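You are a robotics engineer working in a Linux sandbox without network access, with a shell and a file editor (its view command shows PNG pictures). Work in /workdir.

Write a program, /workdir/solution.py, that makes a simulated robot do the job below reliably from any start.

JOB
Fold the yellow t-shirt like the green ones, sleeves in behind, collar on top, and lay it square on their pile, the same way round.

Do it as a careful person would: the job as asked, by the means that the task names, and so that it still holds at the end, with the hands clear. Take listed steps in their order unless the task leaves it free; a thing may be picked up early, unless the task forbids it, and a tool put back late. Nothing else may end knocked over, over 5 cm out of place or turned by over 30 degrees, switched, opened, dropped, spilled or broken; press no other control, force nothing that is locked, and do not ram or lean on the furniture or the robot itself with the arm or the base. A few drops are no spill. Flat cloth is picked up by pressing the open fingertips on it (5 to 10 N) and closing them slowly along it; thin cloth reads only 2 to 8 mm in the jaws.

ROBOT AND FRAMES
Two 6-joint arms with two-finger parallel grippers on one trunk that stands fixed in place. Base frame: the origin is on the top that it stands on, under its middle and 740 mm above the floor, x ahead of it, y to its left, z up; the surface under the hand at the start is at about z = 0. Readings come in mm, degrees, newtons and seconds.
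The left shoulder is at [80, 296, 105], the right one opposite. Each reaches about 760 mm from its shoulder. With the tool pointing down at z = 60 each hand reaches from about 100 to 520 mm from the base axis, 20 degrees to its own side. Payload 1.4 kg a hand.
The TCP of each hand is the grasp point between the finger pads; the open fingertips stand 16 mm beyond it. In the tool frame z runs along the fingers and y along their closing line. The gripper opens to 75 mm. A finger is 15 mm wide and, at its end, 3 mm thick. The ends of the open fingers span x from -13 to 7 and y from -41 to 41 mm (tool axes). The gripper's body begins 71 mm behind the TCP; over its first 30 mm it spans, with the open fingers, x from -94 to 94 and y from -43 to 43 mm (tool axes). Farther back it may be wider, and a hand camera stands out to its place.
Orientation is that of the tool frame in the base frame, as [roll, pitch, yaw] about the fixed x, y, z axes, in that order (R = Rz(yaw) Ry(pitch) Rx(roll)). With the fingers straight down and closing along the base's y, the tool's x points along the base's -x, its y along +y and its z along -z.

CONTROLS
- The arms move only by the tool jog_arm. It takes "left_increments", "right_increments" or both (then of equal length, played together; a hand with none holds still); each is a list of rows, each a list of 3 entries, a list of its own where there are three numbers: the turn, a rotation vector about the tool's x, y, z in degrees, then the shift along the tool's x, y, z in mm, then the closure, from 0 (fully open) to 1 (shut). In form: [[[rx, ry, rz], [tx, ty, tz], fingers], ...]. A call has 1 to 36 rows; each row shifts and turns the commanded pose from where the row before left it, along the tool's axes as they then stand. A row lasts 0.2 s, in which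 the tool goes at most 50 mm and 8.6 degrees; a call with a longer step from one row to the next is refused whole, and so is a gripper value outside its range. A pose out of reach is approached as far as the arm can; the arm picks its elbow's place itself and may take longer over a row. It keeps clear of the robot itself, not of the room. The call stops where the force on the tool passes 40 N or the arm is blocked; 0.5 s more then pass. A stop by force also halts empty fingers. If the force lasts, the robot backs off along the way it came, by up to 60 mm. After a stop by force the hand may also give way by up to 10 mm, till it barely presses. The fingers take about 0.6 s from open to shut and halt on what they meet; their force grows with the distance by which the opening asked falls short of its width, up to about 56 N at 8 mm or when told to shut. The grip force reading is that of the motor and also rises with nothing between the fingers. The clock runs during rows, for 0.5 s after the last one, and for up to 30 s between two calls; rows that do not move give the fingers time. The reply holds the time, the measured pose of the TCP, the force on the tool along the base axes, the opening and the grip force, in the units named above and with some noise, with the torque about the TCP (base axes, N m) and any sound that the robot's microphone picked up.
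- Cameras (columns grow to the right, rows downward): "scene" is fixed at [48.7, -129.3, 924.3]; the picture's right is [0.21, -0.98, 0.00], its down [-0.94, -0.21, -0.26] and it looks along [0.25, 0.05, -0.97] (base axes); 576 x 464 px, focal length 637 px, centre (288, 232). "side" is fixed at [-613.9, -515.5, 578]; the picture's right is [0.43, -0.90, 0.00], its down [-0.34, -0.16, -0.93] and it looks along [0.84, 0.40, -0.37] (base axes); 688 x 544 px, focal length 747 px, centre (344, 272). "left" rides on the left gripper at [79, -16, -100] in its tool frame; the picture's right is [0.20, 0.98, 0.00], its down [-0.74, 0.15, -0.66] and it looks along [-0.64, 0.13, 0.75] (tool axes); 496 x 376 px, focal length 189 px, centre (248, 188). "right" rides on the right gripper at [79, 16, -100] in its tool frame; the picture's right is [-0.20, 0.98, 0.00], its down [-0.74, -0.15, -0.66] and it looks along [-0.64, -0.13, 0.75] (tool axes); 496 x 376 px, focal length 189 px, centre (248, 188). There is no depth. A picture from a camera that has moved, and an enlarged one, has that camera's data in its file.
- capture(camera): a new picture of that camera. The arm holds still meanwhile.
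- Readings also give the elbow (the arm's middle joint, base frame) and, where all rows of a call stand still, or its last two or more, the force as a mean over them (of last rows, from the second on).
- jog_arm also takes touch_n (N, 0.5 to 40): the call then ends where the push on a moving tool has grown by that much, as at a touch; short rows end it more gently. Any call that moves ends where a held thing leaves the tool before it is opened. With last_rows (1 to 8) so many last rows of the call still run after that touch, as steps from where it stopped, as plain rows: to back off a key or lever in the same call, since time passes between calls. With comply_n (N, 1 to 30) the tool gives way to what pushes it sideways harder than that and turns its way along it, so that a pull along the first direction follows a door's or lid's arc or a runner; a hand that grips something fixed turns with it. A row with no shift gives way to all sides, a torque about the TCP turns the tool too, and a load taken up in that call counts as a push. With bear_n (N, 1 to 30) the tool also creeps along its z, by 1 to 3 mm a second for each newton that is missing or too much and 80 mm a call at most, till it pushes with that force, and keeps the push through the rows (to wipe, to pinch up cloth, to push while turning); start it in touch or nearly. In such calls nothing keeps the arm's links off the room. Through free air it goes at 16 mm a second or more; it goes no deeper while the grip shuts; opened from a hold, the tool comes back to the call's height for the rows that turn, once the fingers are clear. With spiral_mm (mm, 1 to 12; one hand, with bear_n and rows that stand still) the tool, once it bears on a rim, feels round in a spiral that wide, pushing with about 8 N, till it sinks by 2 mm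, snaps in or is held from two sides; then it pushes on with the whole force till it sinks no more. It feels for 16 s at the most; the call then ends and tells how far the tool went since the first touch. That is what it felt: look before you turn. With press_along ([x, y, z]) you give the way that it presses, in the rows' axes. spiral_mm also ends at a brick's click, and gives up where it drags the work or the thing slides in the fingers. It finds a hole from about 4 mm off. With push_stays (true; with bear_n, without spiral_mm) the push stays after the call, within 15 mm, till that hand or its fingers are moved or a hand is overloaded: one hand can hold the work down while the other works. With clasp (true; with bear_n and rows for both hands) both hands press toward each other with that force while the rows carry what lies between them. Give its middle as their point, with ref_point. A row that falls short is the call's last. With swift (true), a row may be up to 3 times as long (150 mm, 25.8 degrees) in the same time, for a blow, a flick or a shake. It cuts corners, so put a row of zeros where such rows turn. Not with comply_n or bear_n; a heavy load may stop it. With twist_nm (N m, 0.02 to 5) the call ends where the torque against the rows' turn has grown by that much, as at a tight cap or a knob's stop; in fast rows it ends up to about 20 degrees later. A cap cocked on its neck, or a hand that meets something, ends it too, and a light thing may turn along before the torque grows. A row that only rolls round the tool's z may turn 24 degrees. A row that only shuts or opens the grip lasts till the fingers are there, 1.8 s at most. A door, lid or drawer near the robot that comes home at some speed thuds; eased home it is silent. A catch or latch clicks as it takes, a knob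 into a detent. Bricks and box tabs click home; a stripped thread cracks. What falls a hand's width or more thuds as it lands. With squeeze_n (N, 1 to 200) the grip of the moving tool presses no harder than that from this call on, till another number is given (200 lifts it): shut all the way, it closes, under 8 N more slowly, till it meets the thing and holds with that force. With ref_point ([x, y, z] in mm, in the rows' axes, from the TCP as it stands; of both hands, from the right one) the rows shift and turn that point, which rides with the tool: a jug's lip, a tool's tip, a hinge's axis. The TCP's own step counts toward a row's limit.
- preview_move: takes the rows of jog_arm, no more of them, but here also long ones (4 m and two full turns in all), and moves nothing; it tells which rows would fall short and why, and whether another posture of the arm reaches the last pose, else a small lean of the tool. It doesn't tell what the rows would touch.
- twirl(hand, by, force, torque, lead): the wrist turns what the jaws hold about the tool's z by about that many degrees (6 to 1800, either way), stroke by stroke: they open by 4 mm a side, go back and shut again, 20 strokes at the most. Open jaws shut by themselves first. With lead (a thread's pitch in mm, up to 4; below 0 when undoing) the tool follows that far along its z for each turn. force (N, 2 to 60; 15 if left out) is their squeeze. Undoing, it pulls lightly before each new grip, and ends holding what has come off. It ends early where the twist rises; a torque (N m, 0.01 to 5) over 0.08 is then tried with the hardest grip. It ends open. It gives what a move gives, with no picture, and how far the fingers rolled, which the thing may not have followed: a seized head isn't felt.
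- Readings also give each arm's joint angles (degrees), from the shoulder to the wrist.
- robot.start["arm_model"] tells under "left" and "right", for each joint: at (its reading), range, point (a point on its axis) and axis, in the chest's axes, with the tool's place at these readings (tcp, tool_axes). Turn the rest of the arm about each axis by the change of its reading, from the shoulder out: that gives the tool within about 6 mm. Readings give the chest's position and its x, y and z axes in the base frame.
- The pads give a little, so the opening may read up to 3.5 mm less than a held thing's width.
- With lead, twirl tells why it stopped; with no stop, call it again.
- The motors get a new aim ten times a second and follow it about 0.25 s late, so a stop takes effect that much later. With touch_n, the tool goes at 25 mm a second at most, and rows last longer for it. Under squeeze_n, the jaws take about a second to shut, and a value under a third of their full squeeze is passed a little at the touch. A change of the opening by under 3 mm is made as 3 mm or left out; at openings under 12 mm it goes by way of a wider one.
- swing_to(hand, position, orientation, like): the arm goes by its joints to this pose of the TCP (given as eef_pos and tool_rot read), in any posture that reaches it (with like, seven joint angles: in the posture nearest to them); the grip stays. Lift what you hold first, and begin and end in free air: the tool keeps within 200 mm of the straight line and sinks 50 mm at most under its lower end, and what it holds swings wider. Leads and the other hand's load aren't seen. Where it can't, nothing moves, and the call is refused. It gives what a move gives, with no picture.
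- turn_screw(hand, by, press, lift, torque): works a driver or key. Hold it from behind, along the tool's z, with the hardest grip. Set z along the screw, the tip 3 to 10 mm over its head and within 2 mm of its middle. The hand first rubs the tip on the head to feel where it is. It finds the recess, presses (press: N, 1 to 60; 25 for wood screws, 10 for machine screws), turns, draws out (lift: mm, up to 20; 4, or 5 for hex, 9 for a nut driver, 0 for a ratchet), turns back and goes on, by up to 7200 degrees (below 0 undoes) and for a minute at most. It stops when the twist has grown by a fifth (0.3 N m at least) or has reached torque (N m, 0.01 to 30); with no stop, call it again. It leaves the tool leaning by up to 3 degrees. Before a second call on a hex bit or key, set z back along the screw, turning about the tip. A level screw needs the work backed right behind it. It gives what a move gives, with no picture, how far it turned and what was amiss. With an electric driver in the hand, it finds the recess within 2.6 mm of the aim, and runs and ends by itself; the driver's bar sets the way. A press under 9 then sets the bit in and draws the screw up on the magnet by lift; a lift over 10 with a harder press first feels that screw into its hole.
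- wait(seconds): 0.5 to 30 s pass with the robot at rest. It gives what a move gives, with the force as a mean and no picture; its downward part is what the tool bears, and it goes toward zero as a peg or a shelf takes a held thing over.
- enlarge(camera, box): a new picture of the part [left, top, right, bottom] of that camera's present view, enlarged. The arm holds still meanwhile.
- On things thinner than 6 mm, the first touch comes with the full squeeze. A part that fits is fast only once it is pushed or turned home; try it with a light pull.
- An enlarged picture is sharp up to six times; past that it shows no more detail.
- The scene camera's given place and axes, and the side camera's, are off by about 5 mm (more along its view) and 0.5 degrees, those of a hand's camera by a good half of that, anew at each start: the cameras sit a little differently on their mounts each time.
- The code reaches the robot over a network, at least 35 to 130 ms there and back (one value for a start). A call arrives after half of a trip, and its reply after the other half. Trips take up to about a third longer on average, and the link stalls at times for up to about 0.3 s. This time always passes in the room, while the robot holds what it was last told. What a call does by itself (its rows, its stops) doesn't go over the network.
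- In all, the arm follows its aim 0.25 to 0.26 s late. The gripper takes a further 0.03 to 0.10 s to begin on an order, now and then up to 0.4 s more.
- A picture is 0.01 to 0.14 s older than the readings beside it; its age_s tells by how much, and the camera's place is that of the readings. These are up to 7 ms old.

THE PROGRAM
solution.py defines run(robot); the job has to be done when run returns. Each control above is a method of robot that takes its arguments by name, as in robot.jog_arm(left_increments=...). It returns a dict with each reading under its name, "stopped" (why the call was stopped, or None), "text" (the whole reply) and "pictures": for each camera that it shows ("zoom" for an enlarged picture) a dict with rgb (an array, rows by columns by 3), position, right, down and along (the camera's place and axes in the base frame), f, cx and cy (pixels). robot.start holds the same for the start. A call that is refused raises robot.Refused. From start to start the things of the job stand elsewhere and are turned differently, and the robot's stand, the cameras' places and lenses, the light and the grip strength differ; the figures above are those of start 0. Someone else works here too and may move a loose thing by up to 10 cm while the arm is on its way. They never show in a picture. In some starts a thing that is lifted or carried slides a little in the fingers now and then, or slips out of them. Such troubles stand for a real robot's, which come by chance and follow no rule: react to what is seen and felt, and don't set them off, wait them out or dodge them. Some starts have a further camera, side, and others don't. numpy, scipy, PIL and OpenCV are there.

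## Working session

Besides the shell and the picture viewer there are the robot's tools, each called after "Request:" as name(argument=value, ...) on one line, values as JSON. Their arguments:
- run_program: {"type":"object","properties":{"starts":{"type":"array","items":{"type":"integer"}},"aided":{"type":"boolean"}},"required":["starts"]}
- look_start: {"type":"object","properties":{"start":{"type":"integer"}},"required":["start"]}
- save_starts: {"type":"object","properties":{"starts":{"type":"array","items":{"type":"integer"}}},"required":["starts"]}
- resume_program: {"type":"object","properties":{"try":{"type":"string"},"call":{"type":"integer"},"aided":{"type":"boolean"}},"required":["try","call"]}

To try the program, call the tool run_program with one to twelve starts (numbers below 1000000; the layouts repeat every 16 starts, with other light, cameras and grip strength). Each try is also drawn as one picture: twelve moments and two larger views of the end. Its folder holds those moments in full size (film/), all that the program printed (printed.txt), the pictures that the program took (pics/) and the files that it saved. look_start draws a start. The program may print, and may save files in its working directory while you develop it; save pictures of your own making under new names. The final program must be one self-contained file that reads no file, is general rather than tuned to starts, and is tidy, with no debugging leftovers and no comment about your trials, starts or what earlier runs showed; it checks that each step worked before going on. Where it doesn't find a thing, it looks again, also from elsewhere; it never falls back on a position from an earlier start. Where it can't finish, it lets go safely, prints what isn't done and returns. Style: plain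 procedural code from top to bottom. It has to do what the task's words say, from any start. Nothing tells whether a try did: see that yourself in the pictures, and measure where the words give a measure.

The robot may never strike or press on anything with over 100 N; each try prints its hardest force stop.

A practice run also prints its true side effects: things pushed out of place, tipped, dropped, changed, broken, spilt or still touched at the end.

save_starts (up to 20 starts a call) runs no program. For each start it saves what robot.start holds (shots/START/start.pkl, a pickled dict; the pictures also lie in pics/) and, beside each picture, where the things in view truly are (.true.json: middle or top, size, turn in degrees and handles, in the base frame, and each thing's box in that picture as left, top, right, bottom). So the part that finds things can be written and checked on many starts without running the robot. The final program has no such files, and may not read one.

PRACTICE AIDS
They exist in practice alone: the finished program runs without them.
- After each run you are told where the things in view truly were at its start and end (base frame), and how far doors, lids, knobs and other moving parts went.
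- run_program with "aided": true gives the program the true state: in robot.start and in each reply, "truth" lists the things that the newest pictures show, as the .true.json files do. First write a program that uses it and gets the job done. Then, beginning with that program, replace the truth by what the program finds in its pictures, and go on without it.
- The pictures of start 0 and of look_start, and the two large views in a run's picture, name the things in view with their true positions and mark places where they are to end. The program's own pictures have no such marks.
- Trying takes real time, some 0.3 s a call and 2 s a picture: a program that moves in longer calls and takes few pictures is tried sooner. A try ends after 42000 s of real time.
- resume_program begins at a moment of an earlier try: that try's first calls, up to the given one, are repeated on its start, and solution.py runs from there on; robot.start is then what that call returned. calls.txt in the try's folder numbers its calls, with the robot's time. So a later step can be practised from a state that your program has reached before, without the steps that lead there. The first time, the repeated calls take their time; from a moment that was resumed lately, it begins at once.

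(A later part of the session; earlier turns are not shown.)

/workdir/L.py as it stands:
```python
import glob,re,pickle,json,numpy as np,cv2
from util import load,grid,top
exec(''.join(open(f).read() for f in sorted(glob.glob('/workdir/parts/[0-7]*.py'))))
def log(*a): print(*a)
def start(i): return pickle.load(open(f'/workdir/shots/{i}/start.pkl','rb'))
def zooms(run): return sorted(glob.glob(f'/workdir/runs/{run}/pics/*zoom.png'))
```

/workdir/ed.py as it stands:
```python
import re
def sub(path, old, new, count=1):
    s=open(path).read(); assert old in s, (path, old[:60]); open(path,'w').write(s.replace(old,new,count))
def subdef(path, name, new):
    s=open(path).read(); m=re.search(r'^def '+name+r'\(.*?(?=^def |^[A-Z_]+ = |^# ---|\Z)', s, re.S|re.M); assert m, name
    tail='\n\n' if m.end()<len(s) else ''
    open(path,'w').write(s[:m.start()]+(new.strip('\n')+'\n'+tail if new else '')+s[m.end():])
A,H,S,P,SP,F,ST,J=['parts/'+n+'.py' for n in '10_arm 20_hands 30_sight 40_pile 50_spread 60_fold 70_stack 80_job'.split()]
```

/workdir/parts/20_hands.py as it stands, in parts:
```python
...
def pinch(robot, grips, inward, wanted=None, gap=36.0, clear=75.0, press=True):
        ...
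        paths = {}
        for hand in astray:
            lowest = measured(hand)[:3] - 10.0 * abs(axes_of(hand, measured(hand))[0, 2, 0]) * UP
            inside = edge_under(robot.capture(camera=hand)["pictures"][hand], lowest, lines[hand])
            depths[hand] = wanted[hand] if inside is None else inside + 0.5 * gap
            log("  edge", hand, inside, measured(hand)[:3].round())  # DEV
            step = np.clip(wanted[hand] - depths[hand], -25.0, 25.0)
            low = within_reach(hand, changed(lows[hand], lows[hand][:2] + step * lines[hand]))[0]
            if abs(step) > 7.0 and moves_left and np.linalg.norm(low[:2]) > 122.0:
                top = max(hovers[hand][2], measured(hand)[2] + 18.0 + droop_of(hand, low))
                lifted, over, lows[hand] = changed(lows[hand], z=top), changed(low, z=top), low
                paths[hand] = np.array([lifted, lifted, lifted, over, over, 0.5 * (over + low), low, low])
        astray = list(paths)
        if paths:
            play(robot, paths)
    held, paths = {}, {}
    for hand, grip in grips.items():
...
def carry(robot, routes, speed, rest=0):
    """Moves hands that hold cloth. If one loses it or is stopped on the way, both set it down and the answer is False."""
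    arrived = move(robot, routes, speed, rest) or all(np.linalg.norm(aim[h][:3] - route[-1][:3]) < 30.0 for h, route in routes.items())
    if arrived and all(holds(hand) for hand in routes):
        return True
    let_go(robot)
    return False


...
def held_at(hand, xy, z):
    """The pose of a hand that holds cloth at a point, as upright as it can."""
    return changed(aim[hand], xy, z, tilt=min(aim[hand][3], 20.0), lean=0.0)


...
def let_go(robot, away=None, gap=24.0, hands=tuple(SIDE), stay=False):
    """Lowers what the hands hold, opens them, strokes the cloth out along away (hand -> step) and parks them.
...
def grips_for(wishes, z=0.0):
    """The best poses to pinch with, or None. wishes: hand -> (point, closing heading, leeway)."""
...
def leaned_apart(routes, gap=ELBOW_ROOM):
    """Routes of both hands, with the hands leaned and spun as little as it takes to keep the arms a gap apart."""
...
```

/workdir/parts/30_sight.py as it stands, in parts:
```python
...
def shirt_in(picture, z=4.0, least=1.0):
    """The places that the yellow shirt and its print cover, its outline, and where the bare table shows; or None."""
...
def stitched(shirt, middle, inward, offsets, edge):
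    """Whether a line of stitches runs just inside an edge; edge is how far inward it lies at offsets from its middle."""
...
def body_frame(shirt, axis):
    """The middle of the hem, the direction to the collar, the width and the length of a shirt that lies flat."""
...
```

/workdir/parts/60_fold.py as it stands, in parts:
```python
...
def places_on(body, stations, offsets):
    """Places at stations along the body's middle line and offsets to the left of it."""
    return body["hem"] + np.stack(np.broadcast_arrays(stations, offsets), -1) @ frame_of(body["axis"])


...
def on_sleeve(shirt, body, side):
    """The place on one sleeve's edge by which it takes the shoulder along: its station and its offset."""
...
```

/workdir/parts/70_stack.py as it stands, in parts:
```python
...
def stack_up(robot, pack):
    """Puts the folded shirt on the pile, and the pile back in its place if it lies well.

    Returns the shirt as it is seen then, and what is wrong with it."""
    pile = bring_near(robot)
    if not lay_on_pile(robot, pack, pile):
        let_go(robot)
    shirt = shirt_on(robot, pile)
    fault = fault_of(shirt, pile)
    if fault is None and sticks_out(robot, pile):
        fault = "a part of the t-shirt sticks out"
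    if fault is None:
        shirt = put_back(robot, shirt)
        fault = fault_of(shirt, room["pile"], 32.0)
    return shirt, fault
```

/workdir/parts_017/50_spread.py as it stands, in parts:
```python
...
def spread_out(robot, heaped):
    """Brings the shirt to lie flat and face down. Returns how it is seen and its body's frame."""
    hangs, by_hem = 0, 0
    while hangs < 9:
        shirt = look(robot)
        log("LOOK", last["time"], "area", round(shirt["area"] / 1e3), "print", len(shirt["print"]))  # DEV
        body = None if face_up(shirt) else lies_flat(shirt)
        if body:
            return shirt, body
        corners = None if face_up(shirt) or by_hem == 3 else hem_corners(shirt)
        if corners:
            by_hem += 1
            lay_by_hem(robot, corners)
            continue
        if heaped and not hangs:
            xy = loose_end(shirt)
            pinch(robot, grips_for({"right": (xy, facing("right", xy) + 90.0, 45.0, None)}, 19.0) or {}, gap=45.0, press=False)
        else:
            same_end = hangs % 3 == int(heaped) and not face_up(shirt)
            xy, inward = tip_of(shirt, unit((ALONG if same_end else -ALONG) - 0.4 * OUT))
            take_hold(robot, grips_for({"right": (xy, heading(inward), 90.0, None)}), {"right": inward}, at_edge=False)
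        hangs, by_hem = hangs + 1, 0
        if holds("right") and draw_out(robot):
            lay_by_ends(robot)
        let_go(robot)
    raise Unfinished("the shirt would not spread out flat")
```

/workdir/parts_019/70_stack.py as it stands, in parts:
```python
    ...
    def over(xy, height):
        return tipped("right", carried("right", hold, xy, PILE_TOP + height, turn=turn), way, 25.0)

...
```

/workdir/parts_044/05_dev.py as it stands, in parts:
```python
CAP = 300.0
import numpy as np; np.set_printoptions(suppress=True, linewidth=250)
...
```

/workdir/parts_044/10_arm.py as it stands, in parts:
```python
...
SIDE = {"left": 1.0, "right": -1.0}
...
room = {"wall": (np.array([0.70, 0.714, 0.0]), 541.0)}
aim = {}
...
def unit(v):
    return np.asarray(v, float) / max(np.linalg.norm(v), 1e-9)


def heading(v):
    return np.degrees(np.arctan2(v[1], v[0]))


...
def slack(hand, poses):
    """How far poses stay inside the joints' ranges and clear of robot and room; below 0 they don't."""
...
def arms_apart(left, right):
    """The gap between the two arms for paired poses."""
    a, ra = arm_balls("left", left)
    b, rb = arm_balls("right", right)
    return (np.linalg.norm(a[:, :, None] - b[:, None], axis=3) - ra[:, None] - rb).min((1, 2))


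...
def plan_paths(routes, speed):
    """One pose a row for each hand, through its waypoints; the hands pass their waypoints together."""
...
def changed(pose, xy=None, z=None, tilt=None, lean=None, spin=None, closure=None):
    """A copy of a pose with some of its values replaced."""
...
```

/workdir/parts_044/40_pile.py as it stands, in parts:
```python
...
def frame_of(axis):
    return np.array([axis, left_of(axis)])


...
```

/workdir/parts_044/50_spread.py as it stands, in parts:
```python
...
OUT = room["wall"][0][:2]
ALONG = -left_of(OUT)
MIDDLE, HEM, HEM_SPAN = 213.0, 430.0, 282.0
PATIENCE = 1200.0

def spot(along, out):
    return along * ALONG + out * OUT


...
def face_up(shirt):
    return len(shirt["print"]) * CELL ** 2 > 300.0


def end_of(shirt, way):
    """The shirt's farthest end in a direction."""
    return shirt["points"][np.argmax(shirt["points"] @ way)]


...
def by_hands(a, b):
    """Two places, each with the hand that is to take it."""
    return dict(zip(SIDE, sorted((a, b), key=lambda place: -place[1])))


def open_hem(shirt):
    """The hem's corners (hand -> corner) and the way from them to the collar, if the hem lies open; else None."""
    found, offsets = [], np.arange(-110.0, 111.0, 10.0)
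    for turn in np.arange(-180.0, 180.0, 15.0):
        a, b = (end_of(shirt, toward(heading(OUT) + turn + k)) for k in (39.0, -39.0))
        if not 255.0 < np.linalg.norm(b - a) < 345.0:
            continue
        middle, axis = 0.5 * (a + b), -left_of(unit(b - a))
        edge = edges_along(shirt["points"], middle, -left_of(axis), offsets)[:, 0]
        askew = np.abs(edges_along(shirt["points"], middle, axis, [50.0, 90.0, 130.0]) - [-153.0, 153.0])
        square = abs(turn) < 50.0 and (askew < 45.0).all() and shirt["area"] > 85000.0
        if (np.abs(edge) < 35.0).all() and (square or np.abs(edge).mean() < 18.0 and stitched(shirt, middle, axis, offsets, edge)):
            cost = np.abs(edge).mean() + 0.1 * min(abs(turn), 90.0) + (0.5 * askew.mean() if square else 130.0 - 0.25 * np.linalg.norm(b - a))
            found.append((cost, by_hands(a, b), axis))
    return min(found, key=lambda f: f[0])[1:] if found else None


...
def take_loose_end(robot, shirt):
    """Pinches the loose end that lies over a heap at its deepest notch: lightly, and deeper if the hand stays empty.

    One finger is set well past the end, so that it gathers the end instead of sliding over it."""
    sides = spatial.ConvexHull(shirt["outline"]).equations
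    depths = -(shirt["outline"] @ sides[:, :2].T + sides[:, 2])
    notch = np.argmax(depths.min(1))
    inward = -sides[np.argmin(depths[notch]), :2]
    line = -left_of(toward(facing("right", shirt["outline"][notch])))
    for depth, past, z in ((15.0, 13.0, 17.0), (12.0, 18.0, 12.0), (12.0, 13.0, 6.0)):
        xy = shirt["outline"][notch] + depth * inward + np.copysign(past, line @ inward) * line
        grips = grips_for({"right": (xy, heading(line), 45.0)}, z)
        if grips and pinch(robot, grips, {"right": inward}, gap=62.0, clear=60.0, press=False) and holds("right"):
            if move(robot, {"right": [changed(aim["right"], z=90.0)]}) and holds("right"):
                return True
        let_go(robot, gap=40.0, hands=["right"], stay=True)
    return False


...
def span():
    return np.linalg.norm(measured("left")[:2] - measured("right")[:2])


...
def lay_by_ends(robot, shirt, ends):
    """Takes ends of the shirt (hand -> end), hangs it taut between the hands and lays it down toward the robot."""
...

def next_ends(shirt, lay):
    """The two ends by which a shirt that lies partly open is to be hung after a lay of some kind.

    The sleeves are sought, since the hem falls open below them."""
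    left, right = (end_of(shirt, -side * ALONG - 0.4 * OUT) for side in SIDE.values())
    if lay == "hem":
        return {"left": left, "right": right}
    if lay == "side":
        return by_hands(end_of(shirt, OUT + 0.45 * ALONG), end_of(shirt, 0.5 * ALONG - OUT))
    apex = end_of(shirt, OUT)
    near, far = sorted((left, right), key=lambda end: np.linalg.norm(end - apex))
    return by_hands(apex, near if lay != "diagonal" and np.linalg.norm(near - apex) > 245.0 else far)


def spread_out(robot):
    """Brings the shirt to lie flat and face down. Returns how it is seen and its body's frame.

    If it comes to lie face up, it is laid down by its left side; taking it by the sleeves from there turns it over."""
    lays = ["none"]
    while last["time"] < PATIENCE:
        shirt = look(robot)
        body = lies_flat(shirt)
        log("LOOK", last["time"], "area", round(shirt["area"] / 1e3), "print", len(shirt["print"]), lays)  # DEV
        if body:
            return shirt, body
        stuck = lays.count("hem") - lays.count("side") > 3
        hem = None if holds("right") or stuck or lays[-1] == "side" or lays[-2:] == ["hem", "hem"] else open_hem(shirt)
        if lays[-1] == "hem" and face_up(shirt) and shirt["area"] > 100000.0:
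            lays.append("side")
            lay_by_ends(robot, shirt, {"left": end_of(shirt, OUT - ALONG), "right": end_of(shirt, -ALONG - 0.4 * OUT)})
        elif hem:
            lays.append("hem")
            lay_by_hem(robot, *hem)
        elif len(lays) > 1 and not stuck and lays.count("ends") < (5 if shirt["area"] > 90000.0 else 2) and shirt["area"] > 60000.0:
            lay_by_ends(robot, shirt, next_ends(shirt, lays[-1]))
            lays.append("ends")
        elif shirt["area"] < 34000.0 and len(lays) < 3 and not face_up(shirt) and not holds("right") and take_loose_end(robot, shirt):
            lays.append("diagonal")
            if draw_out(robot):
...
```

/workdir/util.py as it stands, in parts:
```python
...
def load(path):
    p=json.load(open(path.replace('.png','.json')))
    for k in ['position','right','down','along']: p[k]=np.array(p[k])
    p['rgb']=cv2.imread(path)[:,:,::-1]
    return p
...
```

View /workdir/v/a.png

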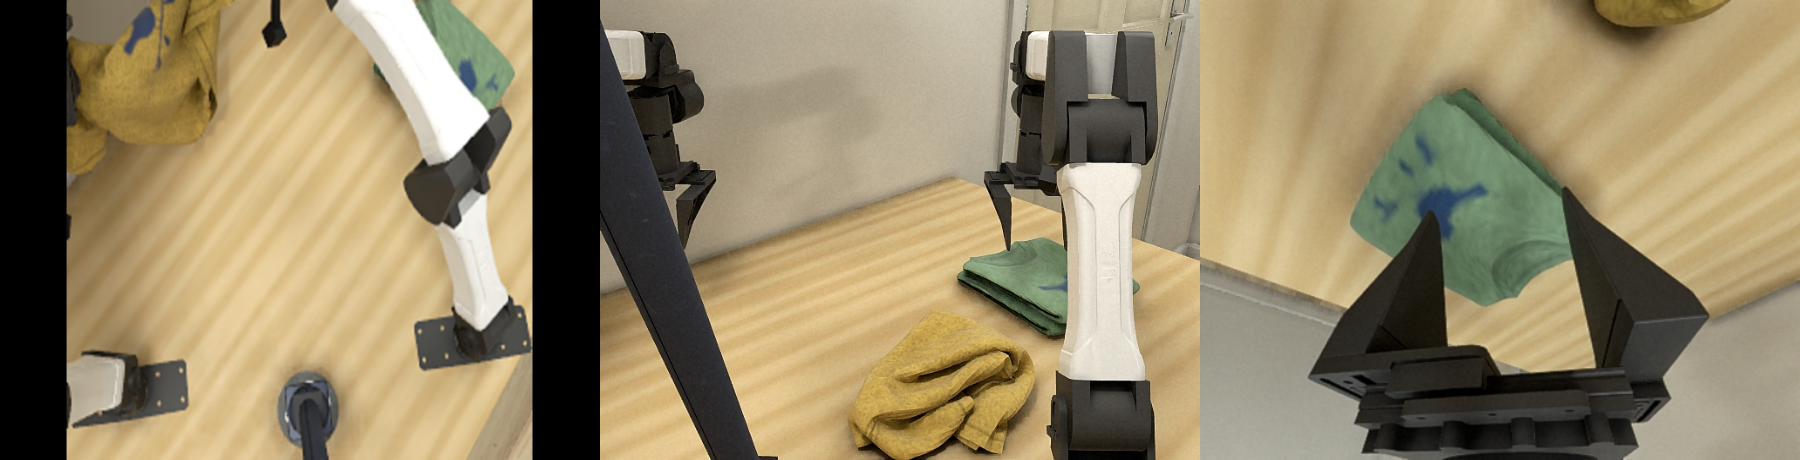

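```bash
cd /workdir; python - <<'E'
from ed import *
sub(SP,'((15.0, 13.0, 17.0), (12.0, 18.0, 12.0), (12.0, 13.0, 6.0))','((15.0, 13.0, 25.0), (15.0, 13.0, 19.0), (12.0, 18.0, 13.0), (12.0, 13.0, 6.0))')
sub(SP,'gap=62.0, clear=60.0','gap=62.0, clear=50.0')
sub(SP,'''        if (np.abs(edge) < 35.0).all() and (square or np.abs(edge).mean() < 18.0 and stitched(shirt, middle, axis, offsets, edge)):
            cost = np.abs(edge).mean() + 0.1 * min(abs(turn), 90.0) + (0.5 * askew.mean() if square else 130.0 - 0.25 * np.linalg.norm(b - a))
            found.append((cost, by_hands(a, b), axis))
''','''        if not (np.abs(edge) < 35.0).all() or face_up(shirt) and (np.abs(frame_of(axis) @ (shirt["print"].mean(0) - middle) - CHEST) > 75.0).any():
            continue
        sewn = np.abs(edge).mean() < 18.0 and stitched(shirt, middle, axis, offsets, edge)
        if square or sewn:
            cost = np.abs(edge).mean() + 0.1 * min(abs(turn), 90.0) + (0.5 * askew.mean() if square else 130.0 - 0.25 * np.linalg.norm(b - a))
            found.append((cost - 45.0 * sewn, by_hands(a, b), axis))
''')
sub(SP,'PATIENCE = 1200.0','CHEST = np.array([260.0, 0.0])\nPATIENCE = 1200.0')
sub(SP,'''def next_ends(shirt, lay):''','''def turn_over(robot, shirt):
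    """Turns a spread shirt over like a page: it is hung by its left side and laid down toward the right."""
    body = body_frame(shirt, -OUT)
    station, offset = on_sleeve(shirt, body, -1.0)
    if not take_ends(robot, shirt, {"left": end_of(shirt, OUT - ALONG), "right": places_on(body, station, -offset)}):
        return
    length = span() - 10.0
    ways = ((70.0, 200.0), (45.0, 440.0), (60.0, 380.0), (MIDDLE + 130.0, 30.0))
    routes = {"left": [held_at("left", spot(along, HEM - 25.0), z) for along, z in ways],
              "right": [held_at("right", spot(along + 15.0, HEM - 25.0 - length), z + 25.0 * (z > 100.0)) for along, z in ways]}
    if carry(robot, leaned_apart(routes), 260.0):
        let_go(robot)


def next_ends(shirt, lay):''')
sub(SP,'''    if lay == "side":
        return by_hands(end_of(shirt, OUT + 0.45 * ALONG), end_of(shirt, 0.5 * ALONG - OUT))
''','')
sub(SP,'''    if lay == "hem":
        return {"left"''','''    if lay in ("hem", "turn"):
        return {"left"''')
sub(SP,'''Returns how it is seen and its body's frame.

    If it comes to lie face up, it is laid down by its left side; taking it by the sleeves from there turns it over."""''','''Returns how it is seen and its body's frame."""''')
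sub(SP,'lays.count("side")','lays.count("turn")')
sub(SP,' or lays[-1] == "side" or ',' or ')
sub(SP,'''            lays.append("side")
            lay_by_ends(robot, shirt, {"left": end_of(shirt, OUT - ALONG), "right": end_of(shirt, -ALONG - 0.4 * OUT)})
''','''            lays.append("turn")
            turn_over(robot, shirt)
''')
sub(H,'np.linalg.norm(low[:2]) > 122.0','np.linalg.norm(low[:2]) > 138.0')
sub(H,'route[-1][:3]) < 30.0','route[-1][:3]) < 45.0')
sub(J,'''        if fault is None:
            return
''','''        if AGAIN and not room.get("again"): room["again"] = fault = "again"  # DEV
        if fault is None:
            return
''')
sub('parts/05_dev.py','CAP = 300.0','CAP = 620.0\nAGAIN = True')
E
python - <<'E'
from L import *
for k,t in (('129','062'),('129','102'),('129','112'),('129','073'),('134','099'),('134','150'),('132','197'),('136','036'),('131','181'),('136','142')):
    s=shirt_in(load(f'runs/044_start{k}/pics/{t}_scene.png')); h=open_hem(s)
    print(k,t,h and ({a:(np.array([ALONG,OUT])@b).round() for a,b in h[0].items()}, face_up(s) and (frame_of(h[1])@(s['print'].mean(0)-0.5*(h[0]['left']+h[0]['right']))).round()))
# route check of the page turn
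s=shirt_in(load('runs/044_start129/pics/112_scene.png'))
def take_ends(robot,shirt,ends):
    inward = {h: unit(shirt["points"][np.linalg.norm(shirt["points"] - end, axis=1) < 60.0].mean(0) - end) for h, end in ends.items()}
    g=grips_for({h: (end + 22.0 * inward[h], heading(inward[h]), 90.0) for h, end in ends.items()}); print({h:v.round() for h,v in g.items()})
    for h in g: aim[h]=changed(g[h],closure=1.)
    return True
def carry(robot,routes,speed):
    p=plan_paths(routes,speed); print({h:(len(v),slack(h,v).min().round(1)) for h,v in p.items()},arms_apart(p['left'],p['right']).min().round()); print(np.hstack([np.array(routes[h]).round() for h in SIDE]))
import L
L.take_ends=take_ends; L.carry=carry; L.span=lambda: np.linalg.norm(aim['left'][:2]-aim['right'][:2])
L.turn_over(None,s); L.turn_over(None,shirt_in(load('runs/044_start134/pics/150_scene.png')));L.turn_over(None,shirt_in(load('runs/044_start140/pics/040_scene.png')))
E
```

```text
129 062 ({'left': array([410., 393.]), 'right': array([354.,  87.])}, array([265., -48.]))
129 102 ({'left': array([ 96., 425.]), 'right': array([407., 388.])}, False)
129 112 ({'left': array([ 55., 435.]), 'right': array([363., 432.])}, array([279.,  -1.]))
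129 073 None
134 099 None
134 150 ({'left': array([ 78., 409.]), 'right': array([382., 436.])}, array([252., -27.]))
132 197 None
136 036 None
131 181 ({'left': array([ 81., 446.]), 'right': array([369., 415.])}, False)
136 142 ({'left': array([ 51., 397.]), 'right': array([345., 383.])}, False)
{'left': array([342., 250.,   0.,  -0.,   0., -10.,   0.]), 'right': array([116.,  85.,   0.,  -4.,   3.,  36.,   0.])}
{'left': (19, np.float64(0.7)), 'right': (19, np.float64(1.7))} 73.0
[[ 333.  240.  200.   15.    0.  -10.    1.  155.   37.  225.   20.    0.   36.    1.]
 [ 316.  258.  440.   63.    0.  -10.    1.  137.   54.  465.   68.    0.   36.    1.]
 [ 326.  247.  380.   51.    0.  -10.    1.  148.   44.  405.   53.    0.   36.    1.]
 [ 528.   49.   30.   24.    0.  -10.    1.  350. -154.   30.   -4.    0.   36.    1.]]
{'left': array([340., 216.,   0.,  -0.,   0., -17.,   0.]), 'right': array([122.,  87.,   0.,  -4.,   2.,  30.,   0.])}
{'left': (19, np.float64(1.0)), 'right': (19, np.float64(4.6))} 45.0
[[ 333.  240.  200.   15.    0.  -17.    1.  174.   56.  225.   23.    0.   30.    1.]
 [ 316.  258.  440.   63.    0.  -17.    1.  156.   73.  465.   71.    0.   30.    1.]
 [ 326.  247.  380.   51.    0.  -17.    1.  166.   63.  405.   56.    0.   30.    1.]
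 [ 528.   49.   30.   24.    0.  -17.    1.  369. -135.   30.   -4.    0.   30.    1.]]
{'left': array([345., 240.,   0.,  -0.,   0., -14.,   0.]), 'right': array([95., 86.,  0., -0.,  0., 72.,  0.])}
{'left': (20, np.float64(0.8)), 'right': (20, np.float64(1.2))} 91.0
[[ 333.  240.  200.   15.    0.  -14.    1.  146.   27.  225.   18.    0.   72.    1.]
 [ 316.  258.  440.   63.    0.  -14.    1.  128.   45.  465.   63.    0.   72.    1.]
 [ 326.  247.  380.   51.    0.  -14.    1.  139.   34.  405.   51.    0.   72.    1.]
 [ 528.   49.   30.   24.    0.  -14.    1.  341. -164.   30.    0.    0.   72.    1.]]
```

```bash
cd /workdir && sh b.sh && wc -l parts/*.py solution.py && ls runs | tail -15 && cat parts/05_dev.py
```

```text
    45 parts/05_dev.py
   245 parts/10_arm.py
   250 parts/20_hands.py
   204 parts/30_sight.py
    95 parts/40_pile.py
   261 parts/50_spread.py
   200 parts/60_fold.py
    79 parts/65_slide.py
   275 parts/70_stack.py
    54 parts/80_job.py
  1708 solution.py
  3416 total
044_start140
044_start142
044_start143
046_start128
046_start129
046_start130
046_start131
046_start132
046_start133
046_start134
046_start136
046_start137
046_start140
046_start142
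046_start143
CAP = 620.0
AGAIN = True
import numpy as np; np.set_printoptions(suppress=True, linewidth=250)
def log(*a):
    with open("log.txt", "a") as f:
        print(*a, file=f)


def check_paths(paths):
    if last["time"] > CAP and not room.get("capped"):
        room["capped"] = True
        raise Unfinished("time cap")
    for h, p in paths.items():
        s = slack(h, p)
        if s.min() < -2.5: log("REACH", h, s.min().round(1), p[s.argmin()].round())
    both = [paths.get(h, aim[h][None]) for h in SIDE]
    n = max(len(b) for b in both)
    g = arms_apart(*[b[np.minimum(np.arange(n), len(b) - 1)] for b in both])
    if g.min() < 22: log("ARMS", g.min().round(), g.argmin(), n, [b[min(g.argmin(), len(b) - 1), :6].round().astype(int).tolist() for b in both])


def show(tag="", hands=("left", "right")):
    log(tag, last["time"], *[f"{h[0]} {measured(h)[:6].round().astype(int).tolist()} e{(measured(h)-aim[h])[:3].round().astype(int).tolist()} gap {last[h+'_finger_gap']}".replace(", ", ",") for h in hands])


def told(r):
    for t in r.get("truth", []):
        if "yellow" in t["name"]:
            log("   truth", str([t["own_corners"], t["neck"], t["lies_open"], t["top_z"], t["corners"]]).replace(".0,", ",").replace(".0]", "]").replace(" ", ""))
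        elif "green" in t["name"] and room.get(("green", t["centre"][2] > 20)) != t["centre"]:
            room["green", t["centre"][2] > 20] = t["centre"]; log("   green", t["centre"], t["yaw"] + 90, t["tilt"])


def boxed(b):
    log("BOX", last["time"], b["middle"].round(), round(heading(b["axis"])), b["size"].round(), round(b["fill"], 2), round(b["out"]))


def peek(robot):
    p = 0.5 * (aim["left"][:3] + aim["right"][:3]); p[2] = max(p[2] - 110, 60)
    if room.get("side"):
        u, z = project(room["side"], p); r = 230 * room["side"]["f"] / z
        told(robot.enlarge(camera="side", box=[int(max(0, u[0] - r)), int(max(0, u[1] - r)), int(min(688, u[0] + r)), int(min(544, u[1] + r))]))
    told(robot.capture(camera="right")); robot.capture(camera="left")
```

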